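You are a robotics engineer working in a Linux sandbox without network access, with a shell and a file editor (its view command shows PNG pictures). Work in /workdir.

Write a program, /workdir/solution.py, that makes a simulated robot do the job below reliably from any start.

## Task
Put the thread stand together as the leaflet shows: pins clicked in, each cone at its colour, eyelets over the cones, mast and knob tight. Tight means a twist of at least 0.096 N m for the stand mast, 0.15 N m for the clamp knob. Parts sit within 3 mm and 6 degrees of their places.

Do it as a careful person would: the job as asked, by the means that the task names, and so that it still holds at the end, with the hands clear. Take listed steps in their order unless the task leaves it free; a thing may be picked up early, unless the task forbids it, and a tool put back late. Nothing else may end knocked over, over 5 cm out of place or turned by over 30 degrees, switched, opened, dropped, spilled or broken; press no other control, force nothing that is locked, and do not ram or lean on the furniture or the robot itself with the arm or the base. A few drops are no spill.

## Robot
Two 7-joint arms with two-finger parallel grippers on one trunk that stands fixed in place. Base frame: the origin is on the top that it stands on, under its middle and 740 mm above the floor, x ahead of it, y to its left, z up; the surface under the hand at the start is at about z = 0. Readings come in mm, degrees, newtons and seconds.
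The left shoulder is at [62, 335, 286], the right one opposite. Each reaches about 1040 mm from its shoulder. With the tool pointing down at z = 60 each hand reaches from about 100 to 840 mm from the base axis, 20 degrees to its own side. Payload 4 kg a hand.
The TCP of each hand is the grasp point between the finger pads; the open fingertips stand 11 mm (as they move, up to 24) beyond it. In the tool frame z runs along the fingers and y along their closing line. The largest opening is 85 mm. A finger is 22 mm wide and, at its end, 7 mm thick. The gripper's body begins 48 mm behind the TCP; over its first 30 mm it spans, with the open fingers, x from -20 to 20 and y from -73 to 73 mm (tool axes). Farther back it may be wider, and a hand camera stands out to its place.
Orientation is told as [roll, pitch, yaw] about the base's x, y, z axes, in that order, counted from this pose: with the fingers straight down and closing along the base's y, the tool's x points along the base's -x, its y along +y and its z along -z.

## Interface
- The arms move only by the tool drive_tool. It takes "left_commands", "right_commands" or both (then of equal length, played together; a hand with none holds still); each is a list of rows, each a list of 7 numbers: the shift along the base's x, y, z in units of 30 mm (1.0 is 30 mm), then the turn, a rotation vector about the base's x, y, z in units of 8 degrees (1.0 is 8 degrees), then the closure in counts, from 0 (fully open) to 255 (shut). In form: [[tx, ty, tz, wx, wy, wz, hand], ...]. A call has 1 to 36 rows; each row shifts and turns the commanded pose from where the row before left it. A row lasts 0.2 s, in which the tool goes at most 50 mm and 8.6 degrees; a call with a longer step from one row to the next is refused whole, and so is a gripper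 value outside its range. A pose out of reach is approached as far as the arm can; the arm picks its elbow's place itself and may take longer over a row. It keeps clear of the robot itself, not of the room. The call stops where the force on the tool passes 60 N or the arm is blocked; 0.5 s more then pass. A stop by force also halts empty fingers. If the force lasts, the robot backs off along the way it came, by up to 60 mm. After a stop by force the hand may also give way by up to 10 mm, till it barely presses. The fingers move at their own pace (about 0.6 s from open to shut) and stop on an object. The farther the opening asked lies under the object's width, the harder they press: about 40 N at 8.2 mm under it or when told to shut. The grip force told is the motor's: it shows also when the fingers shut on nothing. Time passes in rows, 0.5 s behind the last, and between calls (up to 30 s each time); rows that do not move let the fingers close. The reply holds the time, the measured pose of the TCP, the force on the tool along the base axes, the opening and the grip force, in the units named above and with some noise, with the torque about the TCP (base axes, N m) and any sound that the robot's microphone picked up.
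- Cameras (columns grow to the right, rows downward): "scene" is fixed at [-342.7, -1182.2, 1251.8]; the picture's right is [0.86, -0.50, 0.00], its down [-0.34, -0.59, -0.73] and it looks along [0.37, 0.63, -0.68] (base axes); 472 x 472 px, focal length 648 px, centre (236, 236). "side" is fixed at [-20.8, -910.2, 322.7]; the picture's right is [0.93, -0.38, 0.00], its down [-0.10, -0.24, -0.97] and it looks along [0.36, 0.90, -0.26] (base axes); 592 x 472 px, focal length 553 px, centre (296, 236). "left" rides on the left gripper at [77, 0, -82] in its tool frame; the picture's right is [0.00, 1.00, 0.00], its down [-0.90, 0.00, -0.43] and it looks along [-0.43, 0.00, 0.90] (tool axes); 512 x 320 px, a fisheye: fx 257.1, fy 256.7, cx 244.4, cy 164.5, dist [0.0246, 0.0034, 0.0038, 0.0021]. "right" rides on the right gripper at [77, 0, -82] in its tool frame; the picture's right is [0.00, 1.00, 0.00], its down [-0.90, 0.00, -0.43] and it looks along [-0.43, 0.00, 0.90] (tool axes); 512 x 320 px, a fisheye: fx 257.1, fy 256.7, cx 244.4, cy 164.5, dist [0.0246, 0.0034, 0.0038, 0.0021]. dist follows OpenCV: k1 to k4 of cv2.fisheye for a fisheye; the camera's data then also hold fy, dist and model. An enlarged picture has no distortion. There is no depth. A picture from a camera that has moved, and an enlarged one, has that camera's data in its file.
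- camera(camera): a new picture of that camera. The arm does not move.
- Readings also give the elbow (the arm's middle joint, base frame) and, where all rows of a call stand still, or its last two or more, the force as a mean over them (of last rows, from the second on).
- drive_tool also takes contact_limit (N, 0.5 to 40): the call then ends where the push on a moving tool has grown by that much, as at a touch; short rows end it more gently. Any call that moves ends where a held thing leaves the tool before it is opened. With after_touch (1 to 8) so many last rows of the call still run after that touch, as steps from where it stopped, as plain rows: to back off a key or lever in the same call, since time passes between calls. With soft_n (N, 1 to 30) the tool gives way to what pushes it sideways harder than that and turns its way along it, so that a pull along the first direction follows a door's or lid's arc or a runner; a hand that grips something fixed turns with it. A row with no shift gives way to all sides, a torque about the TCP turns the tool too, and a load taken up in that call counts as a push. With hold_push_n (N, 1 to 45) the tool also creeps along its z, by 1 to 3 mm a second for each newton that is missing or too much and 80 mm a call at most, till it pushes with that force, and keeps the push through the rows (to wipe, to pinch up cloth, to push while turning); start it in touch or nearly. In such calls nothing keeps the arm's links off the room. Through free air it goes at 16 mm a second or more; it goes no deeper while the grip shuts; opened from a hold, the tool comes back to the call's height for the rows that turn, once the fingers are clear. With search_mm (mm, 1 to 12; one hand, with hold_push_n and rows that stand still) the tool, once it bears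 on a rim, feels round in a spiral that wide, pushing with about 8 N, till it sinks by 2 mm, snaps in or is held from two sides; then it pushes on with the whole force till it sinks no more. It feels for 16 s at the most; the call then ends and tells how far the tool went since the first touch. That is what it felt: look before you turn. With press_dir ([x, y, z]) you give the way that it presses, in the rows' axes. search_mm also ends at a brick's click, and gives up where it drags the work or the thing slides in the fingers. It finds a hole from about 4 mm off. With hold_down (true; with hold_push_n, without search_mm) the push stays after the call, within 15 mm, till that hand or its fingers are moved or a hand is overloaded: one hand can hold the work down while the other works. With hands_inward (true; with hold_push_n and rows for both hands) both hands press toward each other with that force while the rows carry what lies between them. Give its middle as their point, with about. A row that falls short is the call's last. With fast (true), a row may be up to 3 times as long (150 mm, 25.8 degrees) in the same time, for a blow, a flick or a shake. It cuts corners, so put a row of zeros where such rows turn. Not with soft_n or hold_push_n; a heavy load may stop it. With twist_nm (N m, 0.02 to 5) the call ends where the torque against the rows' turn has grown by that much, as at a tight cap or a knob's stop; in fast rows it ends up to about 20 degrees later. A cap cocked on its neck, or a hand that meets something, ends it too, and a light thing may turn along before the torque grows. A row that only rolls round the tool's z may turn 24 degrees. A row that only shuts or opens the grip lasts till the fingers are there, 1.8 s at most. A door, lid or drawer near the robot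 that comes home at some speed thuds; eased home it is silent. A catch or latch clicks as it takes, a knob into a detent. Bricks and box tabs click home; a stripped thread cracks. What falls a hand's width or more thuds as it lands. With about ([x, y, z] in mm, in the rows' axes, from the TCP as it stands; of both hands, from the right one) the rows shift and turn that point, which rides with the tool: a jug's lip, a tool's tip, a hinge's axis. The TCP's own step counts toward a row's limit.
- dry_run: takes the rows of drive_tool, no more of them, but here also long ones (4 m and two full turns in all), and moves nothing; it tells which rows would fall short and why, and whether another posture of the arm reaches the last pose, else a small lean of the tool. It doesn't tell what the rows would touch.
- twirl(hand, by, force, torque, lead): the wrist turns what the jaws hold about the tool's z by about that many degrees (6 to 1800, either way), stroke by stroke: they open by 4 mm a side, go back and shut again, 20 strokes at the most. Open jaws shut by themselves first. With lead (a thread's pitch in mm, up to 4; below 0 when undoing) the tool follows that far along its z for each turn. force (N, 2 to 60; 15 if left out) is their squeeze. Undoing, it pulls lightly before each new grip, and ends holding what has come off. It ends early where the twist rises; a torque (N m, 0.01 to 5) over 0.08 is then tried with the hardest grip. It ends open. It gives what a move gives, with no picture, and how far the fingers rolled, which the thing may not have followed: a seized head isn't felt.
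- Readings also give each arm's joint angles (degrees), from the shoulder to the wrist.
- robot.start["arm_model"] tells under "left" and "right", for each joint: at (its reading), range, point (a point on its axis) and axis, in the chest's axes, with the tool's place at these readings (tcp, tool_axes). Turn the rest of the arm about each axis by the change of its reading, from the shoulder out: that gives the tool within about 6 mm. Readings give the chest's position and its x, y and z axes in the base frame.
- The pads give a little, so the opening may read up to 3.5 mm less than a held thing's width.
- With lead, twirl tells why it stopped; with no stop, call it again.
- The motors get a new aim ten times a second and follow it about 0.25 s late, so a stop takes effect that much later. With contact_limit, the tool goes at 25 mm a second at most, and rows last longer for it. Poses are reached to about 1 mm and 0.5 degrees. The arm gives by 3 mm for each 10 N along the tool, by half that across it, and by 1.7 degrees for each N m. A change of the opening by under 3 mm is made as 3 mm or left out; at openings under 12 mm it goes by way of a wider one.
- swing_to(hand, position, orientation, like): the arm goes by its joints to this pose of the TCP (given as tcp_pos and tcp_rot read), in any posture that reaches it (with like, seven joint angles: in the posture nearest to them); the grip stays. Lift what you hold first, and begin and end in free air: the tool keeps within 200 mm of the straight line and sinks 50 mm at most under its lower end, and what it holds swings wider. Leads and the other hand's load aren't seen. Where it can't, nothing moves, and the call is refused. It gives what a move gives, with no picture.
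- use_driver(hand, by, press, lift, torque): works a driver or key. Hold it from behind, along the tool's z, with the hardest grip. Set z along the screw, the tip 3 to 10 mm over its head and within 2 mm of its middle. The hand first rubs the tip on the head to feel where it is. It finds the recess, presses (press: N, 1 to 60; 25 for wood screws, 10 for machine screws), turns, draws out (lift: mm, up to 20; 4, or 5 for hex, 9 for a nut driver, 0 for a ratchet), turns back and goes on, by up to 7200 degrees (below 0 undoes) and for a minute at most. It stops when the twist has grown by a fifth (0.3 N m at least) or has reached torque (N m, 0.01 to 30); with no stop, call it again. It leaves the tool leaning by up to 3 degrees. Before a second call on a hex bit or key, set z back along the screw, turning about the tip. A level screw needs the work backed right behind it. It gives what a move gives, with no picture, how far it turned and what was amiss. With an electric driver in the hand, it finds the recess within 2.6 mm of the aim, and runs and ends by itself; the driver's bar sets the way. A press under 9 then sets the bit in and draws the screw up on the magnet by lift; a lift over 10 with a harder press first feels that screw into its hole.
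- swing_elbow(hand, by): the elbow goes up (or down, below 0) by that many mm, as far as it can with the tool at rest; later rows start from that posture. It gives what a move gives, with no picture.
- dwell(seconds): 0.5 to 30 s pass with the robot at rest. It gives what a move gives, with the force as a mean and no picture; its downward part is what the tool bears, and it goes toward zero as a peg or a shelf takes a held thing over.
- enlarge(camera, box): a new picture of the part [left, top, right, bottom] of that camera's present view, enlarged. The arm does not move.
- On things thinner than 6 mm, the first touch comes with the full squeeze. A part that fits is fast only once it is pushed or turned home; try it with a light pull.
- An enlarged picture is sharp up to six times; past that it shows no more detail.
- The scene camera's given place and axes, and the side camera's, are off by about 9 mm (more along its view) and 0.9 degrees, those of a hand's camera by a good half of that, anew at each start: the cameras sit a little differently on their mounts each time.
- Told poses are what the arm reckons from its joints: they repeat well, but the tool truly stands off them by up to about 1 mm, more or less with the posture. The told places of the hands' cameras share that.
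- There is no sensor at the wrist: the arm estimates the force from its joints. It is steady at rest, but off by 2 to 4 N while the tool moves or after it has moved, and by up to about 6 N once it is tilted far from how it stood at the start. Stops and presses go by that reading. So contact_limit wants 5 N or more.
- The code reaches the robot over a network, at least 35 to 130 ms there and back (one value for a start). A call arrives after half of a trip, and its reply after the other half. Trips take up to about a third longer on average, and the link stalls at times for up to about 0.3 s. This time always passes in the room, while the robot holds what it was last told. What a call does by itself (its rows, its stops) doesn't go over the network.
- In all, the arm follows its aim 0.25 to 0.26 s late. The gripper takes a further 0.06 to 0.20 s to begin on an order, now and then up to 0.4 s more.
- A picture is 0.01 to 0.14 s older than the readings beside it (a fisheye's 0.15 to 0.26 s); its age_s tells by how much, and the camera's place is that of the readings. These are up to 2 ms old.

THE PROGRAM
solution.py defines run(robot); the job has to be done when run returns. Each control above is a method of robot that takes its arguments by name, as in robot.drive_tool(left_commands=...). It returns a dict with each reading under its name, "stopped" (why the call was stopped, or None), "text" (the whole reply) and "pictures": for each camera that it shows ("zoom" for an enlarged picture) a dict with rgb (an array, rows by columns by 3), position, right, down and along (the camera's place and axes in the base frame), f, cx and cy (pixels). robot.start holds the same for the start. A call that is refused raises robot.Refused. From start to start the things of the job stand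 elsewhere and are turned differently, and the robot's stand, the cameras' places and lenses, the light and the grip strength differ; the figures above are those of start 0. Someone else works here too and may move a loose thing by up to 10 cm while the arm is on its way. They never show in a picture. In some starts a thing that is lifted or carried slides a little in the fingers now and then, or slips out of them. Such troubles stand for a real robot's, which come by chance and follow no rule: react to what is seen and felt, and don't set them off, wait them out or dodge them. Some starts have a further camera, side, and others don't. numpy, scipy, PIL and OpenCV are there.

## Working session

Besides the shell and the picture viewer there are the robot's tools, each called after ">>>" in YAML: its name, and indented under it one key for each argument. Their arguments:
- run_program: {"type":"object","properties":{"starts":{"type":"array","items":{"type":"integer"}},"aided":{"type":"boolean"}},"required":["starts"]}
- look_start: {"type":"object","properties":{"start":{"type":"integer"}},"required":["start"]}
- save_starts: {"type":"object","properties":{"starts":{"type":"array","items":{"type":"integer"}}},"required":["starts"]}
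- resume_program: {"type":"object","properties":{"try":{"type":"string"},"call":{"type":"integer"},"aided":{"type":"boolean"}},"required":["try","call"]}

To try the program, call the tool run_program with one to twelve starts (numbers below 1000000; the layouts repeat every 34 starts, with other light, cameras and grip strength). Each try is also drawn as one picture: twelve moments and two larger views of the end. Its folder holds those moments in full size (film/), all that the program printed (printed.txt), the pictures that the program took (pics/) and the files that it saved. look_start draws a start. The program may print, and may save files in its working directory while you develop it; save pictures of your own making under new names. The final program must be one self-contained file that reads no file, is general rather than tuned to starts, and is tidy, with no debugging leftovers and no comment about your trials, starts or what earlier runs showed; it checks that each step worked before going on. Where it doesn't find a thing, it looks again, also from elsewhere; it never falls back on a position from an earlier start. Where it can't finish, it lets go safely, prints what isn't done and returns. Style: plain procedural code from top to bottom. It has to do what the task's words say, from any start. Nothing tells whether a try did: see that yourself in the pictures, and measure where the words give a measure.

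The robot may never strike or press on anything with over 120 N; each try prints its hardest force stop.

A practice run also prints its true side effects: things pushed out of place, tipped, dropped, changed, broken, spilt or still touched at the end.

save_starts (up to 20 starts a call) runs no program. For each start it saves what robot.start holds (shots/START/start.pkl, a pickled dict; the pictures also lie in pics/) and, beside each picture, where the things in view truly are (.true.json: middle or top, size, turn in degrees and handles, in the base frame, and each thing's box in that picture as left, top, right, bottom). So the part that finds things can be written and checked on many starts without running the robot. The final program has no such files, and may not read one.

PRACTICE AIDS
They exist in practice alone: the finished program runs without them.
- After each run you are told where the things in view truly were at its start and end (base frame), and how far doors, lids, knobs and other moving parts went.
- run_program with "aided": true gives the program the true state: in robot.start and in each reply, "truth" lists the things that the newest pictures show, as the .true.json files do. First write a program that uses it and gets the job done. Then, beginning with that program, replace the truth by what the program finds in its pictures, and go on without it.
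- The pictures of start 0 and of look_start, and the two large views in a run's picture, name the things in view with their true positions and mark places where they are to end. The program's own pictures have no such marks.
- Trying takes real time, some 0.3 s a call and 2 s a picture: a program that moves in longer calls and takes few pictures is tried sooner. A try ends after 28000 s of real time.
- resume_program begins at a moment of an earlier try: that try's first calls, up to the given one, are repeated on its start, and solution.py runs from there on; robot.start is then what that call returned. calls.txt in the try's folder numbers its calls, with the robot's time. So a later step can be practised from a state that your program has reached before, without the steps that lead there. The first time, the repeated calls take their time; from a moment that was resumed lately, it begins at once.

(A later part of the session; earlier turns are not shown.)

```bash
cd /workdir && wc -l src/*.py && cat build.sh && nproc
```

```text
   12 src/00_head.py
  106 src/10_motion.py
   49 src/20_camera.py
  184 src/30_fit.py
  105 src/35_shapes.py
   31 src/40_calibrate.py
  115 src/45_table.py
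  170 src/50_space.py
   66 src/55_moves.py
  163 src/60_search.py
   21 src/65_grip.py
  149 src/70_handle.py
  161 src/80_steps.py
 1332 total
#!/bin/bash
# build.sh [dev extra files...]: without arguments the final program
cd /workdir; cat src/*.py "$@" > solution.py; python3 -m py_compile solution.py && wc -l solution.py
2
```

```bash
cd /workdir && cat src/00_head.py src/10_motion.py src/20_camera.py
```

```text
import math

import cv2
import numpy as np
from scipy.optimize import least_squares
from scipy.spatial import cKDTree
from scipy.spatial.transform import Rotation

HANDS = ("left", "right")
DOWN = np.diag([-1.0, 1.0, -1.0])
UP = np.array([0.0, 0.0, 1.0])
UPPER_ARM, FOREARM, WRIST = 421.0, 314.0, 309.5


class Mishap(Exception):
    """A step did not go as planned."""


def unit(v):
    return v / np.linalg.norm(v, axis=-1, keepdims=True)


def wrap(angle):
    return (angle + 180.0) % 360.0 - 180.0


def heading(v):
    return math.degrees(math.atan2(v[1], v[0]))


def turn(vector):
    """Rotation matrix of a rotation vector given in degrees."""
    return cv2.Rodrigues(np.radians(np.asarray(vector, float)))[0]


def upright(x, y, z=0.0, yaw=0.0):
    """A pose: a place and the axes there."""
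    return np.array([x, y, z], float), turn([0, 0, yaw])


def into(pose, points):
    return (points - pose[0]) @ pose[1]


def out_of(pose, points):
    return points @ pose[1].T + pose[0]


def joined(outer, inner):
    return out_of(outer, inner[0]), outer[1] @ inner[1]


def relative(outer, pose):
    return into(outer, pose[0]), outer[1].T @ pose[1]


def shifted(pose, shift):
    return pose[0] + shift, pose[1]


def tool_axes(yaw, pitch=0.0, roll=0.0):
    return turn([0, 0, yaw]) @ turn([0, pitch, 0]) @ turn([roll, 0, 0]) @ DOWN


def tool_angles(axes):
    """Yaw, pitch and roll of the tool's axes."""
    axes = axes @ DOWN
    return heading(axes[:, 0]), -math.degrees(math.asin(np.clip(axes[2, 0], -1, 1))), heading(axes[2, :0:-1])


def call(job, control, **arguments):
    try:
        reply = getattr(job["robot"], control)(**arguments)
    except job["robot"].Refused as refusal:
        raise Mishap(f"{control} was refused: {refusal}") from refusal
    if "left_tcp_pos" in reply:
        job["now"] = reply
    job["heard"] += " ".join(line for line in reply["text"].splitlines() if line.startswith("heard"))
    return reply


def tool_pose(job, hand):
    roll, pitch, yaw = job["now"][hand + "_tcp_rot"]
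    return np.array(job["now"][hand + "_tcp_pos"], float), tool_axes(yaw, pitch, roll)


def aimed_pose(job, hand):
    """Where the next rows start from: the last pose asked for, or after a stop the measured one."""
    return job["aim"][hand] or tool_pose(job, hand)


def drive(job, hand, poses, still=0, step=40.0, **options):
    """Lead the tool through the poses in straight pieces, then stand for some rows."""
    place, axes = aimed_pose(job, hand)
    rows = []
    for next_place, next_axes in poses:
        shift = next_place - place
        twist = Rotation.from_matrix(next_axes @ axes.T).as_rotvec(degrees=True)
        count = max(1, math.ceil(max(np.linalg.norm(shift) / step, np.linalg.norm(twist) / 8.0)))
        rows += [[*(shift / 30.0 / count).tolist(), *(twist / 8.0 / count).tolist(), job["closure"][hand]]] * count
        place, axes = next_place, next_axes
    rows += [[0.0] * 6 + [job["closure"][hand]]] * still
    for first in range(0, len(rows), 36):
        reply = call(job, "drive_tool", **{hand + "_commands": rows[first:first + 36]}, **options)
        if reply["stopped"]:
            break
    kept = not reply["stopped"] and "hold_push_n" not in options and "out of reach" not in reply["text"]
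    job["aim"][hand] = (place, axes) if kept else None
    return reply


def closure_for(opening):
    return float(np.interp(opening, [0.0, 7.9, 18.0, 25.2, 85.2], [255.0, 230.0, 200.0, 180.0, 0.0]))


def set_opening(job, hand, opening):
    job["closure"][hand] = closure_for(opening)
    return drive(job, hand, [], still=4)


def told_place(picture):
    return np.array(picture["position"], float), np.stack([picture["right"], picture["down"], picture["along"]], axis=1)


def camera_of(picture, mount):
    """The picture's camera, corrected by how it truly sits on its mount."""
    axes = told_place(picture)[1]
    return {"place": picture["position"] + axes @ mount[:3], "axes": axes @ turn(mount[3:]),
            "focus": np.array([picture["f"], picture.get("fy", picture["f"])]),
            "centre": np.array([picture["cx"], picture["cy"]]) - 0.5, "dist": picture.get("dist")}


def project(camera, points):
    seen = (points - camera["place"]) @ camera["axes"]
    if camera["dist"] is None:
        scale = 1.0 / np.maximum(seen[..., 2], 1e-6)
    else:
        aside = np.maximum(np.hypot(seen[..., 0], seen[..., 1]), 1e-9)
        angle = np.minimum(np.arctan2(aside, seen[..., 2]), 1.6)
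        scale = angle * np.polyval([*camera["dist"][::-1], 1.0], angle ** 2) / aside
    return seen[..., :2] * scale[..., None] * camera["focus"] + camera["centre"]


def hand_camera(job, hand, pose=None):
    """The hand's camera with the tool at a pose, or where it is now, without taking a picture."""
    pose = pose or tool_pose(job, hand)
    picture = job["lens"][hand]
    camera = camera_of(picture, job["mount"][hand])
    return dict(camera, place=out_of(pose, into(picture["tool"], camera["place"])),
                axes=pose[1] @ picture["tool"][1].T @ camera["axes"])


def take_picture(job, hand, points=None, margin=0.0):
    """A picture from the hand: its whole view, or enlarged to show the points with a margin in mm."""
    if points is None:
        picture = call(job, "camera", camera=hand)["pictures"][hand]
    else:
        camera = hand_camera(job, hand)
        points = np.atleast_2d(points)
        pixels = project(camera, points)
        reach = margin * camera["focus"][0] / np.linalg.norm(points - camera["place"], axis=1)[:, None]
        low = np.clip((pixels - reach).min(axis=0), [30, 0], [420, 280])
        high = np.clip((pixels + reach).max(axis=0), low + 40, [460, 320])
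        picture = call(job, "enlarge", camera=hand, box=[int(v) for v in (*low, *high)])["pictures"]["zoom"]
    lens = job["lens"].get(hand)
    tool = joined(told_place(picture), relative(told_place(lens), lens["tool"])) if lens else tool_pose(job, hand)
    return dict(picture, hand=hand, tool=tool, opening=job["now"][hand + "_opening"])
```

```bash
cd /workdir && cat src/30_fit.py src/35_shapes.py src/40_calibrate.py
```

```text
def circle(centre, radius, count=48, start=0.0, span=360.0):
    """Points and tangents of a level circle or arc."""
    angle = np.radians(start + span * (np.arange(count) + 0.5) / count)
    outward = np.stack([np.cos(angle), np.sin(angle), 0 * angle], axis=1)
    return np.hstack([np.asarray(centre, float) + radius * outward, np.cross(UP, outward)])


def line(start, end, spacing):
    start, end = np.array(start, float), np.array(end, float)
    count = max(1, round(np.linalg.norm(end - start) / spacing))
    points = start + (end - start) * (np.arange(count)[:, None] + 0.5) / count
    return np.hstack([points, np.tile(unit(end - start), (count, 1))])


def hidden_by_part(profile, points, eye, margin):
    """Which points (in the part's frame) lie behind a turned part as seen from the eye."""
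    radii, heights = np.array(profile, float).T
    levels = np.linspace(heights[0] + 0.2, heights[-1] - 0.2, 50)
    rays = eye - points
    share = (levels - points[:, 2:]) / np.where(np.abs(rays[:, 2:]) < 1e-6, 1e-6, rays[:, 2:])
    aside = np.linalg.norm(points[:, None, :2] + share[..., None] * rays[:, None, :2], axis=2)
    return ((share > 0) & (share < 1) & (aside < np.interp(levels, heights, radii) + margin)).any(axis=1)


def hidden_by_box(low, high, points, eye):
    rays = np.where(np.abs(eye - points) < 1e-6, 1e-6, eye - points)
    a, b = (np.array(low) - points) / rays, (np.array(high) - points) / rays
    return np.maximum(np.minimum(a, b).max(axis=1), 0.0) < np.minimum(np.maximum(a, b).min(axis=1), 1.0)


def fingertip(opening):
    """How far the fingertips stand beyond the TCP at an opening."""
    return math.sqrt(57.5 ** 2 - (opening / 2.0 - 5.5) ** 2) - 33.0


def gripper_boxes(opening):
    """The fingers, their links and the body as boxes in the tool's frame."""
    half, tip = min(opening, 85.0) / 2.0, fingertip(min(opening, 85.0))
    fingers = [([-11, half, tip - 40], [11, half + 13.5, tip]), ([-19, half + 2, -66], [19, half + 34, tip - 40]),
               ([-19, 20, -92], [19, 66 + half / 4.5, -62])]
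    fingers = [box for low, high in fingers for box in ((low, high), ([low[0], -high[1], low[2]], [high[0], -low[1], high[2]]))]
    return np.array(fingers + [([-20, -42, -100], [20, 42, -48])], float)


def hidden_by_fingers(picture, points, eye):
    points, eye = into(picture["tool"], points), into(picture["tool"], eye)
    return np.any([hidden_by_box(low - [1.5, 0.8, 1.5], high + [1.5, 0.8, 1.5], points, eye)
                   for low, high in gripper_boxes(picture["opening"])], axis=0)


def turned_outline(shape, eye):
    """Edges that a turned part shows to an eye, both in the part's frame: its silhouette and its rings."""
    profile = np.array([(0.0, shape["profile"][0][1]), *shape["profile"], (0.0, shape["profile"][-1][1])], float)
    steps = np.diff(profile, axis=0)
    normals = unit(np.stack([steps[:, 1], -steps[:, 0]], axis=1))
    limit = (normals[:, 0] * profile[:-1, 0] + normals[:, 1] * (profile[:-1, 1] - eye[2]))
    lean = normals[:, 0] * math.hypot(eye[0], eye[1])
    edges = [circle([0, 0, z], r) for r, z in shape["rings"]]
    for k in range(1, len(steps)):
        if tuple(profile[k]) not in shape["rings"]:
            rim = circle([0, 0, profile[k, 1]], profile[k, 0], 64)
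            toward = np.cos(np.arctan2(rim[:, 1], rim[:, 0]) - math.atan2(eye[1], eye[0]))
            edges.append(rim[(lean[k - 1] * toward > limit[k - 1]) != (lean[k] * toward > limit[k])])
        if abs(limit[k]) < abs(lean[k]):
            for side in (-1, 1):
                outward = turn([0, 0, heading(eye) + side * math.degrees(math.acos(limit[k] / lean[k]))])[:, 0]
                edges.append(line(*[r * outward + z * UP for r, z in profile[k:k + 2]], 2.0))
    edges = np.vstack(edges)
    return edges[~hidden_by_part(shape["profile"], edges[:, :3], eye, -0.25)]


def visible_edges(picture, camera, shape, pose, screens):
    """The shape's edges (in its own frame) that show in the picture; screens are other turned parts."""
    edges = shape["edges"] if "edges" in shape else turned_outline(shape, into(pose, camera["place"]))
    for kind, foot in shape.get("bears", ()):
        edges = np.vstack([edges, turned_outline(SHAPES[kind], into(pose, camera["place"]) - foot)[::2] + [*foot, 0, 0, 0]])
    points = out_of(pose, edges[:, :3])
    pixels = project(camera, points)
    keep = (pixels > 6).all(axis=1) & (pixels < np.array(picture["rgb"].shape[1::-1]) - 7).all(axis=1)
    keep &= ~hidden_by_fingers(picture, points, camera["place"])
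    for other, where in screens:
        keep &= ~hidden_by_part(other["profile"], into(where, points), into(where, camera["place"]), 1.5)
    return edges[keep]


def edge_pixels(camera, edges, pose):
    pixels = project(camera, out_of(pose, edges[:, :3]))
    along = unit(project(camera, out_of(pose, edges[:, :3] + 0.1 * edges[:, 3:])) - pixels + 1e-9)
    return pixels, along[:, ::-1] * [1, -1]


def sample(image, pixels):
    flat = pixels.reshape(-1, pixels.shape[-2], 2).astype(np.float32)
    values = [cv2.remap(image, flat[k:k + 30000], None, cv2.INTER_LINEAR, borderMode=cv2.BORDER_REPLICATE)
              for k in range(0, len(flat), 30000)]
    return np.concatenate(values).reshape(pixels.shape[:-1] + image.shape[2:])


def slopes(picture, blur):
    """Slopes of brightness and two colour differences along the picture's axes, relative to the brightness."""
    blur, known = round(2.0 * blur) / 2.0, picture.setdefault("slopes", {})
    if blur not in known:
        rgb = cv2.GaussianBlur(picture["rgb"].astype(np.float32), (0, 0), blur)
        mixed = rgb @ np.float32([[0.33, -1.0, -0.5], [0.34, 0.0, 1.0], [0.33, 1.0, -0.5]])
        level = cv2.blur(cv2.blur(mixed[..., 0], (61, 61)), (61, 61))[..., None] + 15.0
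        known[blur] = [cv2.Sobel(mixed, cv2.CV_32F, dx, 1 - dx) * (blur / 3.2) / level for dx in (1, 0)]
    return known[blur]


def contrast(slope, pixels, normals):
    """Size of the step across the normals at the pixels."""
    return np.linalg.norm(sample(slope[0], pixels) * normals[..., :1] + sample(slope[1], pixels) * normals[..., 1:], axis=-1)


def nearest_edges(slope, pixels, normals, reach):
    """Offset along each normal to the best edge within reach, and that edge's contrast."""
    offsets = np.linspace(-reach, reach, int(4 * reach) + 1)
    across = pixels[:, None] + offsets[:, None] * normals[:, None]
    strength = np.mean([contrast(slope, across + k * normals[:, None, ::-1] * [1, -1], normals[:, None])
                        for k in (-1.5, 0.0, 1.5)], axis=0)
    peak = (strength[:, 1:-1] >= strength[:, :-2]) & (strength[:, 1:-1] >= strength[:, 2:])
    best = 1 + (np.sqrt(strength[:, 1:-1]) * peak * np.exp(-(offsets[1:-1] / reach) ** 2)).argmax(axis=1)
    before, at, after = (strength[np.arange(len(best)), best + k] for k in (-1, 0, 1))
    fine = np.clip(0.5 * (before - after) / np.minimum(before - 2 * at + after, -1e-9), -0.5, 0.5)
    return offsets[best] + fine * (offsets[1] - offsets[0]), at * peak.any(axis=1)


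def nudged(pose, change):
    """The pose shifted by change[:3] and turned about its origin by change[3:]."""
    return pose[0] + change[:3], turn(change[3:]) @ pose[1]


def about(axis, point, pose):
    """The freedom of a pose to turn round an axis through a point."""
    return np.r_[np.radians(np.cross(axis, pose[0] - point)), axis]


def search_pose(job, pictures, shape, pose, freedoms, grids, screens=()):
    """The pose on a grid of changes along the freedoms at which the shape's edges show best."""
    changes = np.stack(np.meshgrid(*grids), axis=-1).reshape(-1, len(grids)) @ freedoms
    turns = Rotation.from_rotvec(changes[:, 3:], degrees=True).as_matrix()
    score = np.zeros(len(changes))
    for picture in pictures:
        camera = camera_of(picture, job["mount"][picture["hand"]])
        edges = visible_edges(picture, camera, shape, pose, screens)
        edges = edges[::1 + len(edges) // 250]
        if len(edges) < 8:
            continue
        scale = camera["focus"][0] / np.linalg.norm(pose[0] - camera["place"])
        slope = slopes(picture, max(1.0, 0.4 * scale * (grids[0][1] - grids[0][0])))
        points = (edges[:, :3] @ pose[1].T) @ turns.transpose(0, 2, 1) + (pose[0] + changes[:, None, :3])
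        strength = contrast(slope, project(camera, points), edge_pixels(camera, edges, pose)[1])
        score += np.tanh(strength / 0.15).sum(axis=1)
    return nudged(pose, changes[score.argmax()])


def refine_pose(job, pictures, shape, pose, freedoms, screens=(), reach=2.0):
    """Fit the shape's edges to the pictures. Gives the pose and the share of the edges that were met."""
    views = [(p, camera_of(p, job["mount"][p["hand"]]), slopes(p, 1.0)) for p in pictures]
    share = 0.0
    for narrowing in (1.0, 0.7, 0.5, 0.35, 0.25, 0.25):
        rows, misses, weights, met = [], [], [], []
        for picture, camera, slope in views:
            edges = visible_edges(picture, camera, shape, pose, screens)
            if len(edges) < 8:
                continue
            pixels, normals = edge_pixels(camera, edges, pose)
            scale = camera["focus"][0] / np.linalg.norm(pose[0] - camera["place"])
            window = max(2.5, reach * narrowing * scale)
            offset, strength = nearest_edges(slope, pixels, normals, window)
            moved = [project(camera, out_of(nudged(pose, 0.1 * way), edges[:, :3])) - pixels for way in freedoms]
            rows.append(10.0 * (np.array(moved) * normals).sum(axis=2).T)
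            misses.append(offset)
            weights.append(np.tanh(strength / 0.1) ** 2 / (1.0 + (offset / (0.4 * window)) ** 2))
            met.append((np.abs(offset) < max(1.2, 0.3 * scale)) & (strength > 0.04))
        if not rows:
            return pose, 0.0
        rows, misses, weights = np.vstack(rows), np.concatenate(misses), np.concatenate(weights)
        weighted = rows.T * weights
        step = np.linalg.solve(weighted @ rows + 0.5 * np.eye(len(freedoms)), weighted @ misses)
        pose, share = nudged(pose, step @ freedoms), float(np.concatenate(met).mean())
    return pose, share


def base_edges():
    edges = [line([-152, y, 20], [152, y, 20], 5) for y in (-44, 72)]
    edges += [line([x, -31, 20], [x, 59, 20], 4) for x in (-165, 165)]
    edges += [circle([x, y, 20], 13, 6, start, 90)
              for x, y, start in ((152, 59, 0), (-152, 59, 90), (-152, -31, 180), (152, -31, 270))]
    for x in SEATS:
        edges += [circle([x, 0, 20], 4.5, 32), line([x - 15, -33, 20], [x + 15, -33, 20], 2)]
        edges += [line([x + side, -34, 20], [x + side, -43, 20], 1.5) for side in (-16, 16)]
    return np.vstack(edges)


def bar_edges():
    """The guide bar's top edges, about the hub's axis."""
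    edges = [circle([0, 0, 9.7], 3.4, 32), circle([0, 0, 9.7], 13, 40, -55, 290)]
    for side in (-1, 1):
        edges += [line([7 * side, -36, 9.7], [7 * side, -13, 9.7], 2),
                  line([9 * side, -37.7, 9.7], [128 * side, -37.7, 9.7], 5),
                  line([0, -47.8, 9.7], [28 * side, -47.8, 9.7], 4),
                  line([52 * side, -47.8, 9.7], [108 * side, -47.8, 9.7], 5)]
    for x in SEATS:
        edges += [circle([x, -56, 8], 8.5, 28, 120, 300), circle([x, -56, 8], 3.5, 20)]
    return np.vstack(edges)


def frame_edges(corners, spacing):
    return np.vstack([line(a, b, spacing) for a, b in zip(corners, corners[1:] + corners[:1])])


def box_points(low, high, spacing=8.0):
    steps = [np.linspace(a, b, 1 + math.ceil((b - a) / spacing)) for a, b in zip(low, high)]
    return np.stack(np.meshgrid(*steps), axis=-1).reshape(-1, 3)


def ring(radius, height, count=12):
    return circle([0, 0, height], radius, count)[:, :3]


def turned_part(profile, rings, patches=()):
    """A part made by turning a profile of (radius, height) pairs about its upright axis."""
    radii, heights = np.array(profile, float).T
    levels = np.linspace(heights[0], heights[-1], 2 + int(heights[-1] / 8))
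    solid = [ring(r, z, 4 + int(0.7 * r)) for r, z in zip(np.interp(levels, heights, radii), levels)]
    solid += [ring(radii[-1] / 2, heights[-1], 6), ring(radii[0] / 3, 0, 6)]
    return {"round": True, "profile": profile, "rings": rings, "patches": patches, "solid": np.vstack(solid),
            "blocks": np.array([[0, 0, 0, 0, 0, heights[-1], radii.max()]])}


def boxy_part(edges, boxes, patches):
    return {"edges": edges, "patches": patches, "solid": np.vstack([box_points(*box) for box in boxes]),
            "blocks": np.array([[*low, *high, 0.0] for low, high in boxes])}


def leaning(points):
    """Points on the leaflet's easel, given as if it stood upright."""
    return points + 0.6 * points[:, 2:] * [0, 1, 0]


def thread_cone(colour):
    return turned_part([(27, 0), (27.3, 8), (20.4, 92), (12.4, 98.5), (11.8, 108)], [(11.8, 108), (7.4, 108)],
                       [(colour, ring(14, 20)), (colour, ring(12, 50)), ("wood", ring(38, 0))])


SEATS = (-120.0, -40.0, 40.0, 120.0)
COLOURS = ("red", "green", "yellow", "blue")
RACK_PINS = (0.0, 45.0, 90.0, 135.0)
RACK_MAST = 195.0
SHAPES = {
    "base": boxy_part(base_edges(), [([-165, -44, 12], [165, 72, 20]), ([-4, 52, 20], [4, 60, 34])],
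                      [("white", box_points([-150, -20, 20], [150, 60, 20], 40)),
                       ("wood", frame_edges([[-177, -56, 0], [177, -56, 0], [177, 84, 0], [-177, 84, 0]], 25)[:, :3]),
                       ("coloured", np.vstack([box_points([x - 8, -38, 20], [x + 8, -38, 20]) for x in SEATS]))]),
    "leaflet": {"edges": frame_edges([[-219, 2, 3], [219, 2, 3], [219, 153, 255], [-219, 153, 255]], 8),
                "solid": np.vstack([leaning(box_points([-219, 0, 0], [219, 0, 255], 10)),
                                    box_points([-215, 20, 4], [215, 200, 4], 15), box_points([-130, 170, 0], [130, 170, 240], 20)]),
                "patches": [("grey", leaning(box_points([-205, 0, 15], [205, 0, 15], 30))),
                            ("grey", leaning(box_points([-205, 0, 80], [205, 0, 240], 85))),
                            ("wood", box_points([-205, -12, 0], [205, -12, 0], 30)),
                            ("wood", box_points([-232, 0, 0], [-232, 60, 0], 20)),
                            ("wood", box_points([232, 0, 0], [232, 60, 0], 20))]},
    "rack": boxy_part(np.vstack([frame_edges([[-25, -20, 30], [225, -20, 30], [225, 20, 30], [-25, 20, 30]], 4)]),
                      [([-25, -20, 0], [225, 20, 30]), ([-50, -12, 0], [250, 12, 5])],
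                      [("rack", box_points([-15, -11, 30], [215, 11, 30], 22)),
                       ("wood", box_points([-15, -32, 0], [215, 32, 0], 64)),
                       ("dark", np.array([[RACK_MAST, 0, 184]])), ("grey", np.array([[-37, 0, 0], [237, 0, 0]]))]),
    "bar": boxy_part(bar_edges(), [([-130, -65, 2], [130, -38, 10]), ([-13, -38, 2], [13, 13, 10])],
                     [("dark", box_points([-120, -43, 9], [120, -43, 9], 20)), ("dark", box_points([0, -30, 9], [0, 6, 9])),
                      ("wood", np.array([[x, y, 0] for x in (-90, -70, -22, 22, 70, 90) for y in (-58, -27)]))]),
    "pad": turned_part([(28.9, 0), (28.9, 8), (27.9, 9)], [(4.5, 9)],
                       [("dark", ring(12, 9)), ("dark", ring(23, 9)), ("wood", ring(37, 0))]),
    "knob": turned_part([(12.8, 0), (12.8, 16.5)], [], [("dark", ring(7, 9)), ("wood", ring(21, 0))]),
    "insert": turned_part([(17, 0), (17, 12), (12.5, 40), (9, 44)], [(4.5, 44)],
                          [("white", ring(9, 20)), ("white", ring(6, 30)), ("wood", ring(26, 0))]),
    "pin": turned_part([(3, 0), (4, 1), (4, 99), (3, 100)], [(3, 100)]),
    "stud": turned_part([(4, 0), (4, 13), (3, 14)], [(3, 14)]),
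    "mast": turned_part([(8, 0), (8, 160), (8.35, 160.1), (8.35, 196), (8, 196.1), (8, 200), (3, 200.1), (3, 221), (2.1, 222)],
                        [(8.35, 160.1), (8.35, 196), (8, 200), (2.1, 222)]),
    **{colour + " cone": thread_cone(colour) for colour in COLOURS},
}
SHAPES["rack"]["bears"] = [("pin", np.array([x, 0, 6.0])) for x in RACK_PINS] + [("mast", np.array([RACK_MAST, 0, 6.0]))]
for plain in ("leaflet", "rack", "bar", "base"):
    SHAPES[plain]["plainness"] = 0.7
ON_TABLE = np.eye(6)[[0, 1]]
TURNING_ON_TABLE = np.eye(6)[[0, 1, 5]]


def fit_mount(job, hand, pictures, base):
    """Correct how the hand's camera sits, so that all its pictures agree on one base.

    Gives that base and the mean miss of its outline in pixels."""
    shape, sights = SHAPES["base"], []
    for picture in pictures:
        pose, share = refine_pose(job, [picture], shape, base, TURNING_ON_TABLE)
        if share < 0.8:
            along = np.r_[picture["along"], 0, 0, 0]
            for width, count in ((24.0, 13), (6.0, 9)):
                shifts, turns = np.linspace(-width, width, count), np.linspace(-width, width, 5) / 6.0
                pose = search_pose(job, [picture], shape, base if width > 6 else pose, np.vstack([TURNING_ON_TABLE, along]),
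                                   [shifts, shifts, turns, 6.0 * turns])
        pose, share = refine_pose(job, [picture], shape, pose, np.eye(6), reach=4.0)
        camera = camera_of(picture, job["mount"][hand])
        points = visible_edges(picture, camera, shape, pose, ())[::4, :3]
        if share > 0.5:
            sights.append((picture, points, project(camera, out_of(pose, points))))
    if not sights:
        return base, np.inf

    def misses(values):
        pose = nudged(base, values[6:] @ TURNING_ON_TABLE)
        found = [project(camera_of(picture, values[:6]), out_of(pose, points)) - pixels for picture, points, pixels in sights]
        return np.concatenate([np.vstack(found).ravel(), values[:6] / [3.0, 3.0, 6.0, 0.3, 0.3, 0.3]])

    fit = least_squares(misses, np.r_[job["mount"][hand], 0, 0, 0], loss="soft_l1")
    job["mount"][hand] = fit.x[:6]
    return nudged(base, fit.x[6:] @ TURNING_ON_TABLE), np.abs(fit.fun[:-6]).mean() * len(pictures) / len(sights)
```

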